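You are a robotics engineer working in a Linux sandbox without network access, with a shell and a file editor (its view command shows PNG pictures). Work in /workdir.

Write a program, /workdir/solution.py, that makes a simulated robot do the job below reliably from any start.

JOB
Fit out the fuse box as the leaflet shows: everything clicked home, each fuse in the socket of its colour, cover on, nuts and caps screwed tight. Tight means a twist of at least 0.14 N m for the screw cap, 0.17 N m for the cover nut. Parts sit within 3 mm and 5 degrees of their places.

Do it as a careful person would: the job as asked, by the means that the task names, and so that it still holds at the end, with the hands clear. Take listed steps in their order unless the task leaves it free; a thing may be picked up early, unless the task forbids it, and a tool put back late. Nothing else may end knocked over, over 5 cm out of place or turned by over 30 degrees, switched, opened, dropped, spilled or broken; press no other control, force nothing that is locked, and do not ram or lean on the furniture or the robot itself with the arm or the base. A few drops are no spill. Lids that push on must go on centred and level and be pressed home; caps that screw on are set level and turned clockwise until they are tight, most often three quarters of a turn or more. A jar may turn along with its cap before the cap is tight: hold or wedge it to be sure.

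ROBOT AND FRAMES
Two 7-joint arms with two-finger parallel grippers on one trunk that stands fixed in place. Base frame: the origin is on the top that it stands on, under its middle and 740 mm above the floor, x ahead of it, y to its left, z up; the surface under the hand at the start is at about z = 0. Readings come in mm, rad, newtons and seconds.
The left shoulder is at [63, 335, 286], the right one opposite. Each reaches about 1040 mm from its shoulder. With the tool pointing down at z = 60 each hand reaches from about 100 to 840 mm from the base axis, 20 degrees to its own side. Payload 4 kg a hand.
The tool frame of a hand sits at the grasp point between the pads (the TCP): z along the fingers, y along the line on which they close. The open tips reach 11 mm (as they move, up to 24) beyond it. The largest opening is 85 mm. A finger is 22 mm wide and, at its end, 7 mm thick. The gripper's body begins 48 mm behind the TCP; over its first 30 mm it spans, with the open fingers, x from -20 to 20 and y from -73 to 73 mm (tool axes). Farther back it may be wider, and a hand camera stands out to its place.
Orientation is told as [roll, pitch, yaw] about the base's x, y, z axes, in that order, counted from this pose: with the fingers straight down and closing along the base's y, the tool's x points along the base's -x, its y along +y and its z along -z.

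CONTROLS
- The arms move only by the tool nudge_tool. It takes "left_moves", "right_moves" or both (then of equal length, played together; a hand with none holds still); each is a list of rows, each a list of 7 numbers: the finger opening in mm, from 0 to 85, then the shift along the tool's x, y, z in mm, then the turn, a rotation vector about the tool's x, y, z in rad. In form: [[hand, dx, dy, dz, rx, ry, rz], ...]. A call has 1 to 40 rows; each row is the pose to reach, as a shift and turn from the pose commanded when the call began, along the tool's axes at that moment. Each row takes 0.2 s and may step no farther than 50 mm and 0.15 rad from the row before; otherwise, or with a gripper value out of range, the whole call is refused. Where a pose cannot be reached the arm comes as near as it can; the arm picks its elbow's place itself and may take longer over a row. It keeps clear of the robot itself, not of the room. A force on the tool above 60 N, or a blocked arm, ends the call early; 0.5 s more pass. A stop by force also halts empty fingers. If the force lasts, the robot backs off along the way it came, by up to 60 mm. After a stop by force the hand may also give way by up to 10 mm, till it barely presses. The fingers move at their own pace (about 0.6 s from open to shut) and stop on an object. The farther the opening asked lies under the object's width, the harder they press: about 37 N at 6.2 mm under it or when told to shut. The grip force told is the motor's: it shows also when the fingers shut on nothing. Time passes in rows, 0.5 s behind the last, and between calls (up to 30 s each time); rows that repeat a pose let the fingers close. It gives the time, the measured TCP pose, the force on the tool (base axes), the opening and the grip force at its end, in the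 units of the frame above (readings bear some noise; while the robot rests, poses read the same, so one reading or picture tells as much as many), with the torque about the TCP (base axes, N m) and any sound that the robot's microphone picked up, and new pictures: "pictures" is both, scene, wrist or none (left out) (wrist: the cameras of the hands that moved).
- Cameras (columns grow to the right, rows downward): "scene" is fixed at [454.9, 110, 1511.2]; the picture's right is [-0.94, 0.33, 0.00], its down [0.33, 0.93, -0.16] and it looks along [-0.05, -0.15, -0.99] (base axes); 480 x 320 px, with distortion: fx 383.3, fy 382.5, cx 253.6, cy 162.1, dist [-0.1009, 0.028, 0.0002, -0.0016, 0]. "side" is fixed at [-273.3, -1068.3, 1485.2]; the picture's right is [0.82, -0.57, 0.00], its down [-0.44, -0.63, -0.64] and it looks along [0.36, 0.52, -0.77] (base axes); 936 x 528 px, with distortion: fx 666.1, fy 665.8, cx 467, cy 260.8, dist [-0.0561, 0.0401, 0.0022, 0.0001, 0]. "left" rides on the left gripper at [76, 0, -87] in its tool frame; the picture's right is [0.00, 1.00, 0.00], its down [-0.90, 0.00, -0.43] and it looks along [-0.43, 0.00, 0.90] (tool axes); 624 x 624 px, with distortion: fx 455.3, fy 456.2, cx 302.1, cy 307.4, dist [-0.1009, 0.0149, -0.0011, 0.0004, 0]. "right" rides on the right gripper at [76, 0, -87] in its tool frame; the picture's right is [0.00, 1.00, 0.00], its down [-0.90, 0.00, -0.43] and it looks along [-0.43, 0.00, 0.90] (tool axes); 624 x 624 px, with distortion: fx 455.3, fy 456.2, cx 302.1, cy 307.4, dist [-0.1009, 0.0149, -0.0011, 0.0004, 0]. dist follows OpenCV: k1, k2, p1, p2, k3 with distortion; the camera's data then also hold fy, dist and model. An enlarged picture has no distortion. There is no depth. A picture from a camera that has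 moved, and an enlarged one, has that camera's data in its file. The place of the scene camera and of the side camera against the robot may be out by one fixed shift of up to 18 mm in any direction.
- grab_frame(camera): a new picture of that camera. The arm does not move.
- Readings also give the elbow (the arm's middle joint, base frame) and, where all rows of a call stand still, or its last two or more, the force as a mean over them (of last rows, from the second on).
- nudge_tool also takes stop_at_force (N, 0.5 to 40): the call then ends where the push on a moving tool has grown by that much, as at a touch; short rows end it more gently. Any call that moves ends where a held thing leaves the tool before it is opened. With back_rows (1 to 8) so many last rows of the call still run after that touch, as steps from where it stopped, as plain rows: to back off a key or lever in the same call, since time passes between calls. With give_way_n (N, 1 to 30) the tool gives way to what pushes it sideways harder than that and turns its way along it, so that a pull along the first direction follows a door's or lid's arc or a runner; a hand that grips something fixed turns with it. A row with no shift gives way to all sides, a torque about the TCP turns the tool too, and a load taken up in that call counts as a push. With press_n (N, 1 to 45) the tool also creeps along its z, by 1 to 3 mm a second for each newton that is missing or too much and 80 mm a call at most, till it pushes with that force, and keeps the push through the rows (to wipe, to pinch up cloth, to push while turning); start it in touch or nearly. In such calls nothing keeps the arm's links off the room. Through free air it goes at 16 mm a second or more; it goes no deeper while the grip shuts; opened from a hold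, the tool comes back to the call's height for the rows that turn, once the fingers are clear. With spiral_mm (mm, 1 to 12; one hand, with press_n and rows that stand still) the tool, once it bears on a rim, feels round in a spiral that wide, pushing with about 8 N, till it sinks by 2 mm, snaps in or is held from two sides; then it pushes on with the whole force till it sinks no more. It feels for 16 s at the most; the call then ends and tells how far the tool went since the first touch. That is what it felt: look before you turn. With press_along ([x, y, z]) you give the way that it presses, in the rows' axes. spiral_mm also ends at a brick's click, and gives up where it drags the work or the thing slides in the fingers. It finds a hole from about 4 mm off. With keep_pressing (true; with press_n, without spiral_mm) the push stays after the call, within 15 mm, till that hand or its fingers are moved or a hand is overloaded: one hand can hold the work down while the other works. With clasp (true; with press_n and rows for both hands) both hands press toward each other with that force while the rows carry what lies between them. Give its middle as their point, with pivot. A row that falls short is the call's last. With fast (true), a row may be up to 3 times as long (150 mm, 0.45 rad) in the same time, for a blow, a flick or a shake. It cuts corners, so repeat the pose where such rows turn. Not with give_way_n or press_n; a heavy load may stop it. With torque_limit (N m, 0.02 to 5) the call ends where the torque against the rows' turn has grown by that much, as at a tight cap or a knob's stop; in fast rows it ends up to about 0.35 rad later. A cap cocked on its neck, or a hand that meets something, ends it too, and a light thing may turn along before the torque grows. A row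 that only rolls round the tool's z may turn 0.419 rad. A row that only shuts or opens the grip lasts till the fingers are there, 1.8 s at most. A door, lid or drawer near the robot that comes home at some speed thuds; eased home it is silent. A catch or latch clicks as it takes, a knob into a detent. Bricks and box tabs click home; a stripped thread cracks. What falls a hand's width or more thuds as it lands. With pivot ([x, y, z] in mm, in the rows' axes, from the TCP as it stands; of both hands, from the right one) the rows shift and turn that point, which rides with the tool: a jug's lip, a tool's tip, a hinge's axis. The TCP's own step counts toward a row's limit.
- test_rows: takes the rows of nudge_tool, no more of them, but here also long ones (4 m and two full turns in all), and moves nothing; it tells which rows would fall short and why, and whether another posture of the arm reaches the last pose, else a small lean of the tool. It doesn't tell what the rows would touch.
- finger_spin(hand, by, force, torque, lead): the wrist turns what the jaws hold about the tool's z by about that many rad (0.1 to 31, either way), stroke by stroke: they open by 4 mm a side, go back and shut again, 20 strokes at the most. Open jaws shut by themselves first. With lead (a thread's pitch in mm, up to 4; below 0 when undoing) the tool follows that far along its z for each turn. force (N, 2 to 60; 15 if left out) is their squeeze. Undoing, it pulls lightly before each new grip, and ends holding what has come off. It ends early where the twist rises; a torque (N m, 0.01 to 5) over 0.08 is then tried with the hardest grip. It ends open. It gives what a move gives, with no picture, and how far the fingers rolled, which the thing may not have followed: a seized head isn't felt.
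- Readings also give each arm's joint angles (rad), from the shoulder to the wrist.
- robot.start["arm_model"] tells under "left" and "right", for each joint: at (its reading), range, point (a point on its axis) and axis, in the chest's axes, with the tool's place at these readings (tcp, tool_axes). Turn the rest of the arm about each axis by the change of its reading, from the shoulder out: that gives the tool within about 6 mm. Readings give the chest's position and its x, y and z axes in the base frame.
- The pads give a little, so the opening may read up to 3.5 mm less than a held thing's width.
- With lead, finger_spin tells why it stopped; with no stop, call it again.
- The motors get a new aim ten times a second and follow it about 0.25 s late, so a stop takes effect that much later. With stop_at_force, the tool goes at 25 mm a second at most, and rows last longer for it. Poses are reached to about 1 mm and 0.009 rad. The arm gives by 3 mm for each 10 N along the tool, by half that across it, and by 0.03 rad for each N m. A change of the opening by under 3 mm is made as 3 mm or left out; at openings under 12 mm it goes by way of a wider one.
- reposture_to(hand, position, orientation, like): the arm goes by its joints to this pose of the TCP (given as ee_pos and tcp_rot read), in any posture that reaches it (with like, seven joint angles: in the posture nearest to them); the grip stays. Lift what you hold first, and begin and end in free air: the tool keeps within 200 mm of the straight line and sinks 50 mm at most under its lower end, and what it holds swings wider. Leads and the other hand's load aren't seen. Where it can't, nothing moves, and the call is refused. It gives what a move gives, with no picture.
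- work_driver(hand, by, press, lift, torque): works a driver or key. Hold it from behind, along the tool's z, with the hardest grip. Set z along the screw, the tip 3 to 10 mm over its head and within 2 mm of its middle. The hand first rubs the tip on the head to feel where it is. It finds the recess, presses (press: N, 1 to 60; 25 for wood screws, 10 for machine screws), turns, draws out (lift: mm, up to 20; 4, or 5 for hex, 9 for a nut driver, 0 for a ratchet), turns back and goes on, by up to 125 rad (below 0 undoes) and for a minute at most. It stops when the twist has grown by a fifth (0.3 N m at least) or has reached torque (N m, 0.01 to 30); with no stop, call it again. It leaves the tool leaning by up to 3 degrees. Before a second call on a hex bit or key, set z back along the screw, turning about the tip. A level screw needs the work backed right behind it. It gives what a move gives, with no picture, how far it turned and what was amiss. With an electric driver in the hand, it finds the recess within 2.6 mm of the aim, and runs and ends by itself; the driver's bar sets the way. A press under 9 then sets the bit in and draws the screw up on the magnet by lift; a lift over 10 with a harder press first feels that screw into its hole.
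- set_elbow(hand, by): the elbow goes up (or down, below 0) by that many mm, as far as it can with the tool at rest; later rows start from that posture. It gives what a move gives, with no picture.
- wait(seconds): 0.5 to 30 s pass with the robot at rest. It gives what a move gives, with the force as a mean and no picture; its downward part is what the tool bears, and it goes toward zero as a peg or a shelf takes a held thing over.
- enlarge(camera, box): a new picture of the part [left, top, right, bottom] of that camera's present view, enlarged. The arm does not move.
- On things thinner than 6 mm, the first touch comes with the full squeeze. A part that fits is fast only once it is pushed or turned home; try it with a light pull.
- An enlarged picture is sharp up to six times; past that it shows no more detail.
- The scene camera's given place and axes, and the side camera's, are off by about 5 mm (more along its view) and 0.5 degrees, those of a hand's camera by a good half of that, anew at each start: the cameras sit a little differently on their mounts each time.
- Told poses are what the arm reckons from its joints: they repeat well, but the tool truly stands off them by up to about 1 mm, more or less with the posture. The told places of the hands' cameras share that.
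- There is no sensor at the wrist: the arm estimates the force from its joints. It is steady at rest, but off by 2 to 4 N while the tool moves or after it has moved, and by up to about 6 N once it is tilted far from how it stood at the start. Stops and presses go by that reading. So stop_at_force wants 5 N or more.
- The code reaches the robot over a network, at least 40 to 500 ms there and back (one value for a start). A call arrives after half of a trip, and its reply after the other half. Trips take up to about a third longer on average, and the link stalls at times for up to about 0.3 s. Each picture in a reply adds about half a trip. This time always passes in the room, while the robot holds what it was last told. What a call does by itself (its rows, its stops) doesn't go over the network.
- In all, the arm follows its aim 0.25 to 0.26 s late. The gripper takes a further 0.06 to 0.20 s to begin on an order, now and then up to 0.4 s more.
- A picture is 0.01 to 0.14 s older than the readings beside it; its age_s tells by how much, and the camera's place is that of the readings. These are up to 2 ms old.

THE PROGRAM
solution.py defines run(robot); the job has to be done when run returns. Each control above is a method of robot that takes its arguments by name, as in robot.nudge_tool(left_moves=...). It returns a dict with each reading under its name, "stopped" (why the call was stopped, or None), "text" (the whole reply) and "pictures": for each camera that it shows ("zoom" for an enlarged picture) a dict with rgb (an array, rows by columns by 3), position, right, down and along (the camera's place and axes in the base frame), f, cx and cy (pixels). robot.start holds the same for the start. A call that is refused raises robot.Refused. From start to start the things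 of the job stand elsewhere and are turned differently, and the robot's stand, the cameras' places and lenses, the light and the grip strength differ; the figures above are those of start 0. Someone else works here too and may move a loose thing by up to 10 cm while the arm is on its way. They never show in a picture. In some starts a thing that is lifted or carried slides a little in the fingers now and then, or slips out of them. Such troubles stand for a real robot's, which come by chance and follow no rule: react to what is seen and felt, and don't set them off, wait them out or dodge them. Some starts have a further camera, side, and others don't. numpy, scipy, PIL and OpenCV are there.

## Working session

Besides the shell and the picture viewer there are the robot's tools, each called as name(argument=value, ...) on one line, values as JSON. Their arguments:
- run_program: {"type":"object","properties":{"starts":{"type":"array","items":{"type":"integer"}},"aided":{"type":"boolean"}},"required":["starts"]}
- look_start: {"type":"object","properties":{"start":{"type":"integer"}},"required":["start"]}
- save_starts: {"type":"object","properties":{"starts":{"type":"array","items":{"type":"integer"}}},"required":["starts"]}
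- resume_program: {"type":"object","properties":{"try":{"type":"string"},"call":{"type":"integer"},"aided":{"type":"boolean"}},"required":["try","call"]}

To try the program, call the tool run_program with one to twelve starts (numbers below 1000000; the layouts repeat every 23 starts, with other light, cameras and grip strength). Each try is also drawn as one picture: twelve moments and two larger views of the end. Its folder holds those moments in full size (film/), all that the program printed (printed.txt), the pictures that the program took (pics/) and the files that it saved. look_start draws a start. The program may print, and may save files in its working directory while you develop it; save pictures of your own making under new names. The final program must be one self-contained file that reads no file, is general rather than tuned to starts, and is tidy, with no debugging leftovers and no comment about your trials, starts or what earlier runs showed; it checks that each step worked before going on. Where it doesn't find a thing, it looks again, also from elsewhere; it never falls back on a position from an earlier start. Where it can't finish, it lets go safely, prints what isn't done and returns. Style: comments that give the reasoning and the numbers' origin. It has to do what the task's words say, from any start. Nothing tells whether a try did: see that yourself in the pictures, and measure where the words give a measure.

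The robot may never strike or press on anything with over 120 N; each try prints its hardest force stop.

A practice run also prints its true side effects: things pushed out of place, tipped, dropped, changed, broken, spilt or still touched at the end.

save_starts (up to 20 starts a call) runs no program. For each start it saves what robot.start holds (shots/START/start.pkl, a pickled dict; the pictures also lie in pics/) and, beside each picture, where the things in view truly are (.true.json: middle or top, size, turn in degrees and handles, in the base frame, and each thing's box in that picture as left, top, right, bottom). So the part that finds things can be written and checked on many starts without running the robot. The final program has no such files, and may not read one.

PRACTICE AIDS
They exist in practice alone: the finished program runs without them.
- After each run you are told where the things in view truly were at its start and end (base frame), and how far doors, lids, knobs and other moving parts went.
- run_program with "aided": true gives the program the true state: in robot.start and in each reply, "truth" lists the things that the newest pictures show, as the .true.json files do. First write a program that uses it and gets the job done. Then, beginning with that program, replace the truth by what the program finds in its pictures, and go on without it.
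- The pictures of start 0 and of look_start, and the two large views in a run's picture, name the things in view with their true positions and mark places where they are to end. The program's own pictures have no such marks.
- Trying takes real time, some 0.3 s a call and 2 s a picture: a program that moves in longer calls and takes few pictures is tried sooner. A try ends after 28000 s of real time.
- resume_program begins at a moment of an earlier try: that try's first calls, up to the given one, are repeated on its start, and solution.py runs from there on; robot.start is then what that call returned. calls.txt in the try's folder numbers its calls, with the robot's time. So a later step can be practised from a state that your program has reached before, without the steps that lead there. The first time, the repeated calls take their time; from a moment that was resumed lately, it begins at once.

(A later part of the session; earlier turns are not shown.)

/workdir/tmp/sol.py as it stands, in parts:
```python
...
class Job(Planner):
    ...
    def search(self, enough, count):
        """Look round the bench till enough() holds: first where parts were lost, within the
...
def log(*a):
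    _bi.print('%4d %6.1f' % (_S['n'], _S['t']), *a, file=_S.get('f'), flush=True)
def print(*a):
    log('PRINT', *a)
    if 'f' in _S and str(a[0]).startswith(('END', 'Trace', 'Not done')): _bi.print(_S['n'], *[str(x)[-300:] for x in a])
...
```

```bash
cd /workdir; cat src/h_plan.py
```

```text
# ------------------------------------------------------------------------------ planning

# Out of the way: the arm stands nearly straight up over its own foot.
PARKED = np.array([0, -0.05, 0, 0.55, 0, 0.6, 0])
FOLDED = np.array([0, 0, 0, 1.4, 0, 1.7, 0])  # the hand hangs 470 mm high, 320 mm from the foot
ARM_MARGIN = [0, 0, 0, 10]  # the robot stops short when one arm comes about this near to the other
BACK = 110.0  # a part this far ahead of its grip is in the middle of the hand camera's picture
LIFT = 110.0  # lifted this far, a part passes over the tallest things (96 mm)
HAND_CHANGE = 12.0  # seconds that it takes to park one arm and bring out the other
ONE_MORE_PICK = 35.0  # seconds, with an allowance for what may go wrong in it

# Places on the bench, 20 mm apart, as far as the arms reach.
CELLS = np.array(list(itertools.product(range(-260, 861, 20), range(-1060, 861, 20), [0])), float)


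TAKE, LEAVE, FIT = range(3)  # what a visit is for


class Visit:
    """How an arm comes to a part that stands at a pose, to take it or to leave it there.

    free and laden are the tool's ways out from there, with open fingers and with the part;
    q, q_free and q_laden are the postures there and at their outer ends.
    """

    def __init__(self, arm, grip, at, opening, lifts):
        self.arm, self.grip, self.at, self.opening = arm, grip, at, opening
        self.T = at @ grip.T
        back = self.T @ pose((0, 0, -BACK))
        self.free = [back] if back[2, 3] > 125 else [back, raised(back, 150 - back[2, 3])]
        self.laden = [raised(self.T, LIFT)] if lifts else self.free
        self.q = self.q_free = self.q_laden = None
        self.cost = None


def usable(tools):
    """Whether tool poses lean by 60 degrees at most, with the fingers closing on the level."""
    return (tools[..., 2, 2] < -0.48) & (np.abs(tools[..., 2, 1]) < 0.3)


def lean_cost(tools):
    """Leaning costs room and sureness; like all costs here it is reckoned in seconds."""
    return 8 * np.arccos(-tools[..., 2, 2].clip(-1, 1)) ** 2


class Planner:
    """Knows what stands where, and finds grips, postures and routes that keep clear of it."""

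    def __init__(self, arms):
        self.arms, self.in_use = arms, None
        self.box, self.furniture, self.parts = None, UNKNOWN_ROOM, []
        self.chance = np.random.default_rng(0)
        # The rest of the robot while an arm works: the mast and the other arm, parked.
        self.spheres = {self.other(arm): np.vstack(
            [MAST, np.hstack(arm.chain.balls(PARKED[None], hand_balls(WIDEST)))[0] + ARM_MARGIN]) for arm in arms}
        self.shunned = []  # arms with postures that have been tried without success

    def things(self, but=None):
        """The things whose places are known."""
        return self.furniture + [part for part in self.parts if part is not but and not part.doubted]

    def other(self, arm):
        return self.arms[arm is self.arms[0]]

    def on_bench(self, points, margin=0):
        x, y, _ = placed(inverse(self.box), points).T
        return ((x > BENCH_X[0] + margin) & (x < BENCH_X[1] - margin)
                & (y > BENCH_Y[0] + margin) & (y < BENCH_Y[1] - margin))

    @staticmethod
    def link_gap(links, things, spheres, wander=0):
        """How far the arm's links keep from things, and its hand from the arm, if the elbow
        may be so many mm out of its place."""
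        column, upper_arm, forearm, hand = links
        thicker = np.outer(np.r_[np.linspace(0, wander, 10), np.linspace(wander, 0, 8)], [0, 0, 0, 1])
        return np.minimum(gap(np.hstack([upper_arm, forearm]) + thicker, things, spheres),
                          gap_between(hand, np.hstack([column, upper_arm[:, :6]])) - 10)

    def room_at(self, arm, q, spheres):
        """For postures q, the clearance of the whole arm and its load: from the known things
        in one row, and from the clutter in another."""
        links, things = arm.chain.balls(q, arm.carried()), self.things(but=arm.part)
        return np.array([np.minimum(gap(links[3], things + [BENCH_TOP], spheres), self.link_gap(links, things, spheres)),
                         gap(links[3], [CLUTTER], MAST)])

    def posture(self, arm, T, coming_from):
        """The handiest posture for a pose in free air, or None."""
        postures, awkward = arm.chain.postures(T)
        for i in np.argsort(awkward + travel_time(coming_from, postures))[:6]:
            q = arm.chain.follow(postures[i], T[None])
            if q is not None and self.room_at(arm, q, self.spheres[arm]).min() > 20:
                return q[0]
        return None

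    def route(self, arm, goal, refused):
        """Postures by which the arm gets to the goal posture, the first not among refused; or None.

        reposture_to moves all joints evenly, and wants the tool within 200 mm of the straight
        line and at most 50 mm under its lower end.  This is a search for the quickest such
        legs, through raised and random postures, each leg checked when it comes up.
        """
        chain, spheres = arm.chain, np.vstack([MAST, self.other(arm).balls() + ARM_MARGIN])

        def passable(a, b):
            q = np.linspace(a, b, int(np.abs(b - a).max() / 0.03) + 3)
            tcp = chain.tool(q)[:, :3, 3]
            way = unit(tcp[-1] - tcp[0] + 1e-6)
            nearest = tcp[0] + np.outer(np.clip((tcp - tcp[0]) @ way, 0, length(tcp[-1] - tcp[0])), way)
            if length(tcp - nearest).max() > 170 or tcp[:, 2].min() < min(tcp[0, 2], tcp[-1, 2]) - 30:
                return False
            room = self.room_at(arm, q, spheres)
            # Near an end that has less than 15 mm of room, that has to do.
            needed = np.min([np.full(room.shape, 15.0)]
                            + [room[:, [i]] - 3 + 0.1 * length(tcp - tcp[i]) for i, end in ((0, a), (-1, b))
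                               if end is arm.q or end is goal], 0)
            return (room > needed).all()

        ends = np.array([arm.q, goal])
        lifted = [chain.follow(q, raised(chain.tool(q), np.array([height]))) for q in ends for height in (70, 160, 280)]
        near = np.vstack([ends, *(q for q in lifted if q is not None)])
        # Joint 1 swings the arm round at one height.  Joints 2, 4 and 6 draw it in, folded or
        # straight up, so that it can swing round freely.
        swung = [near + [swing, 0, 0, 0, 0, 0, 0] for swing in (-0.5, 0.5)]
        line = np.linspace(*ends, 5)
        folded, straight = (np.where(np.arange(7) % 2, np.copysign(q, line), line) for q in (FOLDED, PARKED))
        between = np.vstack([(line + folded) / 2, (folded + straight) / 2])
        vias = np.vstack([line[1:-1], near[2:], *swung, folded, straight, between,
                          np.repeat(between, 4, 0) + self.chance.normal(0, 0.3, (40, 7)),
                          np.repeat(ends, 15, 0) + self.chance.normal(0, 0.2, (30, 7))])
        vias = vias[(chain.margin(vias) > 0.1) & (np.abs(vias[:, 5]) > WRIST_BEND)
                    & (self.room_at(arm, vias, spheres).min(0) > 20)]
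        stops, reached = [arm.q, goal, *vias], set()
        # A load is carried low, so that it comes to no harm if it falls.
        tolls = 0.01 * chain.tool(np.array(stops))[:, 2, 3] * (arm.part is not None)
        queue = [(0.0, 0.0, [0])]
        while queue:
            _, time, path = heapq.heappop(queue)
            here = stops[path[-1]]
            if path[-1] in reached or len(path) > 1 and not passable(stops[path[-2]], here):
                continue
            if len(path) == 2 and any(np.array_equal(here, q) for q in refused):
                continue
            if here is goal:
                return [stops[i] for i in path[1:]]
            reached.add(path[-1])
            for i, q in enumerate(stops):
                if i not in reached:
                    then = time + travel_time(here, q) + tolls[i]
                    heapq.heappush(queue, (then + (q is not goal) * travel_time(q, goal), then, path + [i]))
        return None

    def visit(self, arm, part, grip, poses, coming_from, purpose, tolls=0):
        """The best visit to the part in this grip, standing at one of poses; or None.
        Its cost takes in the pose's toll, and the way from a posture if one is given."""
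        tools, tolls = poses @ grip.T, tolls + np.zeros(len(poses))
        poses, tools, tolls = (a[usable(tools) & (tolls < np.inf)] for a in (poses, tools, tolls))
        if len(poses) == 0:
            return None
        things, spheres = self.things(but=part), self.spheres[arm]

        def room(balls, offsets):
            if purpose == FIT:  # there the tips are meant to come close to the part's seat
                balls = balls[balls[:, 3] > 4]
            return gap(balls_at(offsets, balls), things, spheres, 10.0).min(0)

        steps = np.array([0, 8, 18, 30, 45, 65, 85, BACK])
        backing = tools @ pose(np.outer(-steps, UP))[:, None]
        shut = hand_balls(grip.width, padding=3)
        lifts = room(shut, raised(tools, steps[:, None] * LIFT / BACK)) > 1.5
        # 8 mm a side round the part if there is room, else 4.
        openings = np.minimum(grip.width + np.array([16, 8]), WIDEST)
        rooms = np.array([room(hand_balls(o, padding=3), backing) for o in openings])
        narrow = rooms[1] > rooms[0] + 2
        clear = np.minimum(rooms[narrow.astype(int), range(len(tools))], room(shut, tools[None]))
        clear = np.where(gap(balls_at(tools, shut), [BENCH_TOP], MAST) > 0.3, clear, 0)
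        costs = tolls + lean_cost(tools) + 1.5 * np.maximum(8 - clear, 0) + 2 * narrow + 4 * ~lifts
        if purpose == TAKE:
            # The camera has to see the whole part, and judges its place badly from the side.
            corners = part.shape.centre + 0.6 * CUBE * part.shape.bounds
            lines = np.linspace(placed(inverse(grip.T), corners), arm.camera_pose[:3, 3] - BACK * UP, 12)
            costs += 15 * (room(np.c_[lines.reshape(-1, 3), np.full(96, 4)], tools[None]) <= 0)
            steep = -(tools @ arm.camera_pose)[:, 2, 2]
            costs += 15 * np.maximum(0.7 - steep, 0)
            clear = clear * (steep > 0.5)

        options = []
        for i in np.flatnonzero(clear > 1.5):
            postures, awkward = arm.chain.postures(tools[i])
            total = costs[i] + awkward
            if coming_from is not None:
                flips = (purpose != TAKE) & (postures[:, 5] * coming_from[5] < 0)
                total += travel_time(coming_from, postures) + 6 * flips
            for shunning, q in self.shunned:
                total += 15 * (shunning is arm) * (np.abs(postures - q).max(1) < 0.5)
            options += [(total[j], i, postures[j]) for j in np.argsort(total)[:3]]
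        best = None
        for cost, i, q in sorted(options, key=lambda option: option[0])[:16]:
            if best and best.cost <= cost:
                break
            visit = Visit(arm, grip, poses[i], openings[int(narrow[i])], lifts[i])
            q = arm.chain.follow(q, np.array([visit.T, visit.free[0], visit.free[-1], visit.laden[-1]]))
            if q is None or (q[:, 5] * np.sign(q[0, 5])).min() < WRIST_BEND:
                continue
            # In straight moves the elbow is the robot's to place.
            link_room = self.link_gap(arm.chain.balls(q, shut), things, spheres, wander=12).min()
            visit.q, _, visit.q_free, visit.q_laden = q
            visit.cost = cost + 0.7 * max(20 - link_room, 0)
            if link_room > 5 and not (best and best.cost <= visit.cost):
                best = visit
        return best

    def free_spots(self, part, near):
        """Places on the bench with room for a part and the fingers, each with its cost for
        being cramped or out of the way; the handiest first."""
        cells = CELLS[self.on_bench(CELLS, 90)]
        feet = np.array([[*arm.chain.shoulder[:2], 10, 100] for arm in self.arms])
        radius = length(part.shape.bounds[:2])
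        room = gap(np.c_[cells + 5 * UP, np.full(len(cells), radius)][:, None],
                   self.things(but=part), np.vstack([MAST, feet]), 90.0)
        # An arm moves most freely at about 450 mm from its foot.
        ease = np.min([np.abs(length(cells[:, :2] - foot[:2]) - 450) for foot in feet], 0)
        costs = (length(cells - part.centre) + length(cells - near) + 3 * ease) / 150 + (90 - room) / 8
        spots = []
        for i in np.argsort(costs):
            if room[i] > 25 and len(spots) < 25 and all(length(cells[i] - spot) > 80 for spot, _ in spots):
                spots.append((cells[i], costs[i]))
        return spots

    def plan(self, part, goal):
        """The next pick and place for a part, and whether that takes it to its goal; or None.

        A part goes into the box upright, held from straight above.  If it can't be taken like
        that where it is, it is first stood on a free spot; and if it can't be taken for that
        either, it is laid down another way round.  So it is home after up to two more moves."""
        kind, spots = part.kind, self.free_spots(part, goal[:3, 3])
        deep = [grip for grip in kind.grips if grip.depth is None]
        stands = [(pose(spot, turn(2, circle(12))) @ rest, toll) for rest in kind.rests for spot, toll in spots]

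        def leave(arm, grip, moves, coming_from=None, least=np.inf):
            """The best visit that leaves the part so many moves from home, their cost included."""
            if moves == 0:
                return self.visit(arm, part, grip, kind.equivalents(goal), coming_from, FIT) if grip.fits else None
            best, later = None, min(remaining(a, g, moves - 1) for a in self.arms for g in deep)
            for i, (poses, toll) in enumerate(stands[:len(spots)] if moves == 1 else stands):
                visit = (toll + later + lean_cost(poses[0] @ grip.T) < least
                         and self.visit(arm, part, grip, poses, coming_from, LEAVE))
                if visit and toll + later + visit.cost < least:
                    after = np.min([onward(a, i, moves - 1) + HAND_CHANGE * (a is not arm) for a in self.arms], 0)
                    visit = self.visit(arm, part, grip, poses, coming_from, LEAVE, toll + after)
                    if visit and visit.cost < least:
                        best, least = visit, visit.cost
            return best

        @functools.cache
        def remaining(arm, grip, moves):
            visit = leave(arm, grip, moves)
            return visit.cost if visit else np.inf

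        @functools.cache
        def onward(arm, stand, moves):
            """What it costs for an arm to go on from each of a stand's poses."""
            poses = stands[stand][0]
            costs = np.full(1 if kind.is_round and abs(poses[0, 2, 2]) > 0.9 else len(poses), np.inf)
            for grip in sorted(deep, key=lambda grip: remaining(arm, grip, moves)):
                for i in np.flatnonzero(costs > remaining(arm, grip, moves) + 3):
                    pick = self.visit(arm, part, grip, kind.equivalents(poses[i]), None, TAKE)
                    if pick:
                        costs[i] = min(costs[i], pick.cost + remaining(arm, grip, moves))
            return np.resize(costs, len(poses))

        def cost(pick):
            return pick.cost + HAND_CHANGE * (pick.arm is not self.in_use)

        best, least = None, np.inf
        for depth in DEPTHS:
            picks = [self.visit(arm, part, grip, kind.equivalents(part.T), arm.q, TAKE)
                     for arm in self.arms for grip in kind.grips if grip.depth == depth]
            for moves, pick in itertools.product(range(3), sorted(filter(None, picks), key=cost)):
                before = cost(pick) + moves * ONE_MORE_PICK
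                # A spot's toll and the pick there come to 10 s at the least.
                place = before + 10 * moves < least and leave(pick.arm, pick.grip, moves, pick.q_laden, least - before)
                if place and before + place.cost < least:
                    best, least = (pick, place, moves == 0), before + place.cost
            if best:
                break
        return best
```

```bash
cd /workdir/tmp; rm -rf src_024b; cp -r ../src src_024b; cat t51.py | head -50; grep -h -E "rolled|touch|pressed|spiral|STEP" ../runs/024_start103/log.txt | cut -c1-130 | head -120
```

```text
from zv import *
import glob, os
k=K['nut']; data=[]
for d in sorted(glob.glob('/workdir/runs/024_start*'))+['/workdir/runs/020_start13']:
    R=Run(os.path.basename(d)); t=R.text[R.text.index('STEP nut'):]; t=t[:t.index('STEP cap')]
    for m in list(re.finditer(r'(\d+) +[\d.]+ +(close|last) look',t))[:12]:
        i=int(m[1]); v=R.view(i); T=R.tool(i)[0]; c=placed(T,[0,0,0.]); c=c+T[:3,2]*(9-c[2])/T[2,2]
        if m[2]=='close': c=placed(T,[0,0,122.]); c[2]=7
        else: c=placed(T,[0,0,41.]); c[2]=7
        g=list(flat_guesses([v],k,c,24)); g=[p for p in g if abs(p.T[2,2])>.9]
        r=[best_match([v],[p],.3) for p in g]
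        if not all(x[0] for x in r) or max(x[0].quality for x in r)<.4: continue
        data.append((os.path.basename(d),i,m[2],v.smooth.shape,[x[0].T for x in r]))
        print(d[-3:],i,m[2][0],'%.2f %.2f'%tuple(x[0].quality for x in r),end=' | ')
    print()
pickle.dump(data,open('nuts.pkl','wb'))
  40  162.1 STEP grommet real 376 cpu 62 MB 287
  54  192.2    touch 18.2 [ 0.1 -0.2] grip 24.4
  55  194.0    pressed 16.9 [-0.4 -0.1] [-5.9 -2.2 30.5] {'snap', 'None'}
  62  205.1 STEP grommet real 544 cpu 65 MB 287
  76  231.8    touch 17.9 [-0.2  0.4] grip 24.9
  77  233.6    pressed 16.8 [-0.3  0. ] [-6.2 -2.9 31.1] {'snap', 'None'}
  84  247.6 STEP grommet real 718 cpu 68 MB 287
 111  294.1    touch 18.5 [-0.  0.] grip 24.9
 112  295.8    pressed 16.8 [-0.  0.] [-4.5 -2.5 32.5] {'snap', 'None'}
 121  317.4 STEP earth bar real 872 cpu 74 MB 287
 155  393.1    touch 17.8 [-1.5  0.9] grip 13.9
 156  395.0    pressed 17.8 [-1.3  0.2] [-7.9 13.9 32. ] {'None'}
 157  396.8    pressed 11.9 [-0.3 -0.1] [-8.9 18.6 41.5] {'None'}
 182  439.0    touch 17.8 [-1.  -0.2] grip 13.9
 183  440.8    pressed 14.8 [-1.2 -0.1] [-6.2 12.8 29.9] {'snap', 'None'}
 190  452.8 STEP neutral bar real 1217 cpu 85 MB 287
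 237  568.6    touch 17.2 [-0.7  0.1] grip 13.9
 238  570.5    pressed 15.7 [-0.9  0.2] [-6.6 -3.7 32.6] {'snap', 'None'}
 245  585.0 STEP main switch real 1556 cpu 114 MB 287
 275  655.9    touch 19.7 [0.1 0.3] grip 44.7
 276  657.7    pressed 18.6 [-0.2  0.1] [-4.7 -2.7 25.9] {'snap', 'None'}
 283  670.0 STEP earth-leakage breaker real 1785 cpu 122 MB 308
 312  742.8    touch 20.1 [ 0.6 -0. ] grip 44.7
 313  744.6    pressed 18.8 [0.2 0.1] [-3.  -5.  25.6] {'snap', 'None'}
 320  757.0 STEP timer real 2024 cpu 134 MB 308
 351  828.0    touch 19.8 [-0.1  0. ] grip 44.7
 352  829.8    pressed 18.5 [ 0.3 -0.7] [-2.3 -5.  27.6] {'snap', 'None'}
 359  841.8 STEP bell transformer real 2195 cpu 145 MB 308
 408 1004.5    touch 18.9 [ 0.4 -0.7] grip 45.2
 409 1006.3    pressed 17.7 [ 0.5 -0.8] [-2.5  8.2 24.8] {'snap', 'None'}
 416 1017.8 STEP green fuse real 2542 cpu 220 MB 308
 434 1050.5    touch 38.9 [0.9 0.5] grip 20.9
 435 1052.3    pressed 38.8 [0.9 0.7] [-1.8 -1.4  7.1] {'None'}
 442 1064.1 STEP red fuse real 2604 cpu 223 MB 308
 456 1087.7    touch 37.9 [-0.2 -0.1] grip 20.9
 457 1089.5    pressed 37.8 [0.1 0.1] [-2.  -1.4  7.7] {'None'}
 464 1100.8 STEP blue fuse real 2660 cpu 224 MB 308
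 479 1127.6    touch 38.4 [-0.2  0.1] grip 20.9
 480 1129.4    pressed 38.3 [0.  0.1] [-2.5  1.2  7.9] {'None'}
 487 1140.9 STEP yellow fuse real 2717 cpu 226 MB 308
 501 1165.7    touch 38.4 [-0.2  0. ] grip 20.9
 502 1167.5    pressed 38.3 [-0.1  0.1] [-1.3 -0.1  7.8] {'None'}
 509 1179.8 STEP cover real 2773 cpu 229 MB 308
 523 1208.7    touch 17.5 [0.4 0.2] grip 13.9
 524 1210.5    pressed 17.4 [0.5 0.3] [-0.7 -1.8 11.3] {'None'}
 531 1222.3 STEP nut real 2839 cpu 231 MB 308
 548 1256.0    touch 74.9 [-0.2  0.3] grip 24.9
 549 1257.8    pressed 74.8 [-0.2  0.2] [-0.2  2.4  5.6] {'None'}
 550 1317.7    spin {'stopped': None, 'time_s': 1317.7, 'fingers rolled': 13.963, 'strokes': 5}
 550 1317.7    rolled 14.0, tool 3.4 over home
 551 1389.9    spin {'stopped': None, 'time_s': 1389.9, 'fingers rolled': 15.708, 'strokes': 6}
 551 1389.9    rolled 29.7, tool 1.0 over home
 552 1441.0    spin {'stopped': 'the twist at the wrist rose to the torque asked for', 'time_s': 1441.0, 'fingers rolled': 8.29, '
 552 1441.0    rolled 38.0, tool -0.7 over home
 558 1451.5 STEP nut real 3194 cpu 235 MB 308
 572 1477.2    touch 74.6 [ 0.3 -0.1] grip 24.1
 573 1479.0    pressed 74.6 [ 0.3 -0.1] [-1.3  2.5  5.3] {'None'}
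 574 1551.0    spin {'stopped': None, 'time_s': 1551.0, 'fingers rolled': 16.057, 'strokes': 6}
 574 1551.0    rolled 16.1, tool 3.2 over home
 575 1623.0    spin {'stopped': None, 'time_s': 1623.0, 'fingers rolled': 15.708, 'strokes': 6}
 575 1623.0    rolled 31.8, tool 1.4 over home
 576 1671.5    spin {'stopped': 'the twist at the wrist rose to the torque asked for', 'time_s': 1671.5, 'fingers rolled': 6.283, 
 576 1671.5    rolled 38.0, tool 0.2 over home
 582 1681.9 STEP cap real 3449 cpu 239 MB 308
 596 1706.5    touch 71.3 [0.4 0.3] grip 33.6
 597 1708.4    pressed 71.3 [0.4 0.3] [-2.   3.   6.3] {'None'}
 598 1773.1    spin {'stopped': None, 'time_s': 1773.1, 'fingers rolled': 16.581, 'strokes': 6}
 598 1773.1    rolled 16.6, tool 2.8 over home
 599 1799.0    spin {'stopped': 'the twist at the wrist rose to the torque asked for', 'time_s': 1799.0, 'fingers rolled': 2.094, 
 599 1799.0    rolled 18.7, tool 1.9 over home
 605 1810.0 STEP cap real 3585 cpu 242 MB 308
 637 1866.0    touch 71.4 [0.3 0. ] grip 33.6
 638 1867.8    pressed 71.4 [0.3 0.1] [-1.5 -0.4  7.8] {'None'}
 639 1934.1    spin {'stopped': None, 'time_s': 1934.1, 'fingers rolled': 17.977, 'strokes': 6}
 639 1934.1    rolled 18.0, tool 3.1 over home
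 640 1957.8    spin {'stopped': 'the twist at the wrist rose to the torque asked for', 'time_s': 1957.8, 'fingers rolled': 0.541, 
 640 1957.8    rolled 18.5, tool 3.2 over home
 646 1971.5 STEP cap real 3719 cpu 245 MB 308
 661 1998.2    touch 71.1 [-0.5 -0.1] grip 33.6
 662 2000.0    pressed 71.1 [-0.5 -0.1] [-3.4 -0.5  5.2] {'None'}
 663 2064.0    spin {'stopped': None, 'time_s': 2064.0, 'fingers rolled': 15.359, 'strokes': 6}
 663 2064.0    rolled 15.4, tool 3.3 over home
 664 2099.9    spin {'stopped': 'the twist at the wrist rose to the torque asked for', 'time_s': 2099.9, 'fingers rolled': 3.368, 
 664 2099.9    rolled 18.7, tool 1.9 over home
 670 2109.4 STEP cap real 3847 cpu 248 MB 308
 684 2136.0    touch 71.8 [-0.2 -0. ] grip 33.9
 685 2137.8    pressed 71.7 [-0.2 -0. ] [ 0.6 -0.2  4.4] {'None'}
 686 2199.6    spin {'stopped': None, 'time_s': 2199.6, 'fingers rolled': 13.963, 'strokes': 5}
 686 2199.6    rolled 14.0, tool 3.3 over home
 687 2238.4    spin {'stopped': 'the twist at the wrist rose to the torque asked for', 'time_s': 2238.4, 'fingers rolled': 4.712, 
 687 2238.4    rolled 18.7, tool 1.6 over home
```

```bash
cd /workdir; python - <<'E'
import glob,re,collections
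c=collections.defaultdict(list)
for f in sorted(glob.glob('runs/02[0-4]_start*/log.txt')):
    kind=None; seq=[]
    for l in open(f):
        m=re.search(r'STEP (.*?) real',l)
        if m: kind=m[1]
        m=re.search(r' (touch|spiral|pressed) ([\d.]+)',l)
        if m:
            if m[1]=='touch': seq=[]; c[kind].append((f[5:-8],seq))
            seq.append(m[1][0]+m[2]+('*' if 'snap' in l else ''))
for k,v in c.items():
    if 'fuse' in k: continue
    print(k,len(v))
    odd=[(f,s) for f,s in v if len(s)!=2 or (k not in('nut','cap','cover') and '*' not in s[-1])]
    for f,s in odd: print('    ',f,*s)
    t=[float(s[0][1:]) for f,s in v if len(s)==2]; p=[float(s[1][1:].rstrip('*')) for f,s in v if len(s)==2]
    print('   touch %.1f..%.1f pressed %.1f..%.1f'%(min(t),max(t),min(p),max(p)))
E
```

```text
grommet 63
     020_start13 t20.7 s16.3
     020_start13 t20.2 s17.1
     022_start0 t23.3 s18.0
     023_start14 t20.2 s16.6
     023_start19 t20.8 s16.9
     023_start21 t19.8 s16.5
     024_start104 t16.2
     024_start106 t19.6 s15.9
     024_start109 t20.0 s18.7
     024_start112 t20.3 s17.3
     024_start112 t21.8 s18.0
   touch 16.8..23.3 pressed 12.8..18.7
earth bar 20
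     020_start10 t20.7 s20.6
     020_start10 t20.8 s15.5
     020_start13 t20.4 s16.4
     023_start14 t22.0 s16.6
     023_start18 t19.5 s18.5
     023_start19 t19.3 s13.5
     023_start21 t21.8 s17.5
     024_start101 t19.9 s16.3
     024_start102 t21.6 s17.7
     024_start103 t17.8 p17.8 p11.9
     024_start105 t19.5 s14.1
     024_start107 t20.7 s16.5
     024_start108 t20.2 s13.9
     024_start109 t20.0 s14.9
     024_start112 t19.5 s17.9
   touch 15.3..22.0 pressed 13.5..20.6
neutral bar 16
     020_start13 t19.7 s18.6
     023_start15 t19.5 s18.0
     023_start17 t20.1 s16.4
     023_start18 t20.2 s15.3
     023_start19 t19.3 s17.8
     024_start105 t22.0 s18.0
     024_start106 t20.0 s16.1
     024_start108 t19.4 s18.0
     024_start109 t21.4 s17.2
   touch 15.9..22.0 pressed 14.7..18.6
main switch 13
     024_start104 t24.6 s19.0 p18.0*
     024_start109 t23.3 s16.4
   touch 17.3..23.3 pressed 15.6..18.7
earth-leakage breaker 11
     020_start13 t25.1 s19.4 p19.0 p17.8*
   touch 17.7..21.0 pressed 16.5..19.6
timer 12
     020_start13 t23.1 s22.8
     024_start108 t23.5 s17.2
     024_start109 t24.7 s16.1
     024_start112 t24.8 s18.0
   touch 17.8..24.8 pressed 16.1..22.8
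bell transformer 10
     020_start13 t24.3 s17.5
     024_start104 t23.7 s18.3 p17.3*
     024_start107 t25.5 s16.9
     024_start108 t26.5 s18.6
     024_start109 t24.9 s18.2
   touch 16.9..26.5 pressed 15.6..18.6
cover 11
   touch 16.2..17.5 pressed 16.1..17.4
nut 21
   touch 66.3..76.2 pressed 66.3..76.2
cap 44
   touch 69.9..72.6 pressed 69.9..72.6
```

```bash
cd /workdir; grep -h -B1 "has been moved" runs/0[12]*_start*/log.txt | grep "last look" | cut -c1-110; echo; python - <<'E'
import glob,re,numpy as np
r=[]
for f in sorted(glob.glob('runs/02[0-4]_start*/log.txt')):
    for l in open(f):
        m=re.search(r'last look.*support ([\d.]+) colour (-?[\d.]+)',l)
        if m: r.append((float(m[1]),float(m[2]),f[5:-8],l.split()[0]))
print(len(r)); print(sorted(r)[:22]); print(sorted(r,key=lambda x:x[1])[:16])
E
```

```text
  76  200.0    last look [-0.1 -0.  -0. ] 0.000 support 0.01 colour -0.99
 233  865.8    last look [ 1.2 -0.2  0.1] 0.030 support 0.04 colour -0.48
 163  428.1    last look [ 0.  0. -0.] 0.000 support 0.00 colour -0.58
  44  178.7    last look [ 0.  0. -0.] 0.000 support 0.01 colour -1.00
 138  713.6    last look [-0.4  0.5  0. ] 0.002 support 0.02 colour -0.85
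  75  222.9    last look [ 0.  0. -0.] 0.000 support 0.00 colour -1.00
 603 1439.8    last look [ 0.6 -0.2  0. ] 0.000 support 0.01 colour -0.93
 185  496.9    last look [0. 0. 0.] 0.000 support 0.00 colour -0.58
 724 1900.1    last look [ 0.2 -0.1 -0. ] 0.000 support 0.75 colour -0.43
  74  212.8    last look [0. 0. 0.] 0.000 support 0.00 colour -1.00
 590 1290.9    last look [-0.  0. -0.] 0.000 support 0.64 colour -0.14
 602 1314.3    last look [-0.2 -0.1 -0.1] 0.000 support 0.67 colour -0.17
 616 1348.1    last look [-0.1 -0.6 -0.1] 0.000 support 0.66 colour -0.15
 631 1389.3    last look [-0.4 -0.2 -0.1] 0.000 support 0.71 colour -0.14
 646 1431.1    last look [0. 0. 0.] 0.000 support 0.00 colour -0.30
 662 1465.4    last look [0. 0. 0.] 0.000 support 0.00 colour -0.30
 678 1500.0    last look [0. 0. 0.] 0.000 support 0.00 colour -0.30
 691 1528.2    last look [-0.2  0.1 -0.1] 0.000 support 0.64 colour -0.17
 706 1565.5    last look [ 0.  -0.1 -0.1] 0.000 support 0.66 colour -0.15
 721 1605.3    last look [-0.  -0.2 -0.1] 0.000 support 0.66 colour -0.16
 739 1652.0    last look [0. 0. 0.] 0.000 support 0.00 colour -0.30
 756 1692.5    last look [ 0.   0.1 -0. ] 0.000 support 0.63 colour -0.11
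 768 1718.5    last look [ 0.1 -0.7 -0. ] 0.000 support 0.70 colour -0.12
 782 1754.6    last look [ 0.1 -0.2 -0. ] 0.000 support 0.66 colour -0.13

479
[(0.0, -1.0, '023_start4', '75'), (0.0, -1.0, '024_start108', '74'), (0.0, -0.58, '023_start17', '163'), (0.0, -0.58, '024_start106', '185'), (0.0, -0.3, '024_start108', '646'), (0.0, -0.3, '024_start108', '662'), (0.0, -0.3, '024_start108', '678'), (0.0, -0.3, '024_start108', '739'), (0.01, -1.0, '023_start18', '44'), (0.01, -0.93, '024_start102', '603'), (0.02, -0.85, '023_start22', '138'), (0.04, -0.48, '023_start14', '233'), (0.35, 0.86, '020_start12', '141'), (0.37, 0.96, '024_start102', '396'), (0.39, 0.99, '024_start103', '397'), (0.4, 0.76, '024_start107', '304'), (0.41, 1.0, '024_start106', '276'), (0.42, 0.99, '024_start112', '349'), (0.43, 0.91, '024_start103', '288'), (0.43, 0.98, '024_start108', '452'), (0.43, 0.99, '024_start112', '276'), (0.44, 0.99, '024_start109', '402')]
[(0.01, -1.0, '023_start18', '44'), (0.0, -1.0, '023_start4', '75'), (0.0, -1.0, '024_start108', '74'), (0.01, -0.93, '024_start102', '603'), (0.02, -0.85, '023_start22', '138'), (0.0, -0.58, '023_start17', '163'), (0.0, -0.58, '024_start106', '185'), (0.04, -0.48, '023_start14', '233'), (0.75, -0.43, '024_start107', '724'), (0.0, -0.3, '024_start108', '646'), (0.0, -0.3, '024_start108', '662'), (0.0, -0.3, '024_start108', '678'), (0.0, -0.3, '024_start108', '739'), (0.67, -0.17, '024_start108', '602'), (0.64, -0.17, '024_start108', '691'), (0.66, -0.16, '024_start108', '721')]
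```

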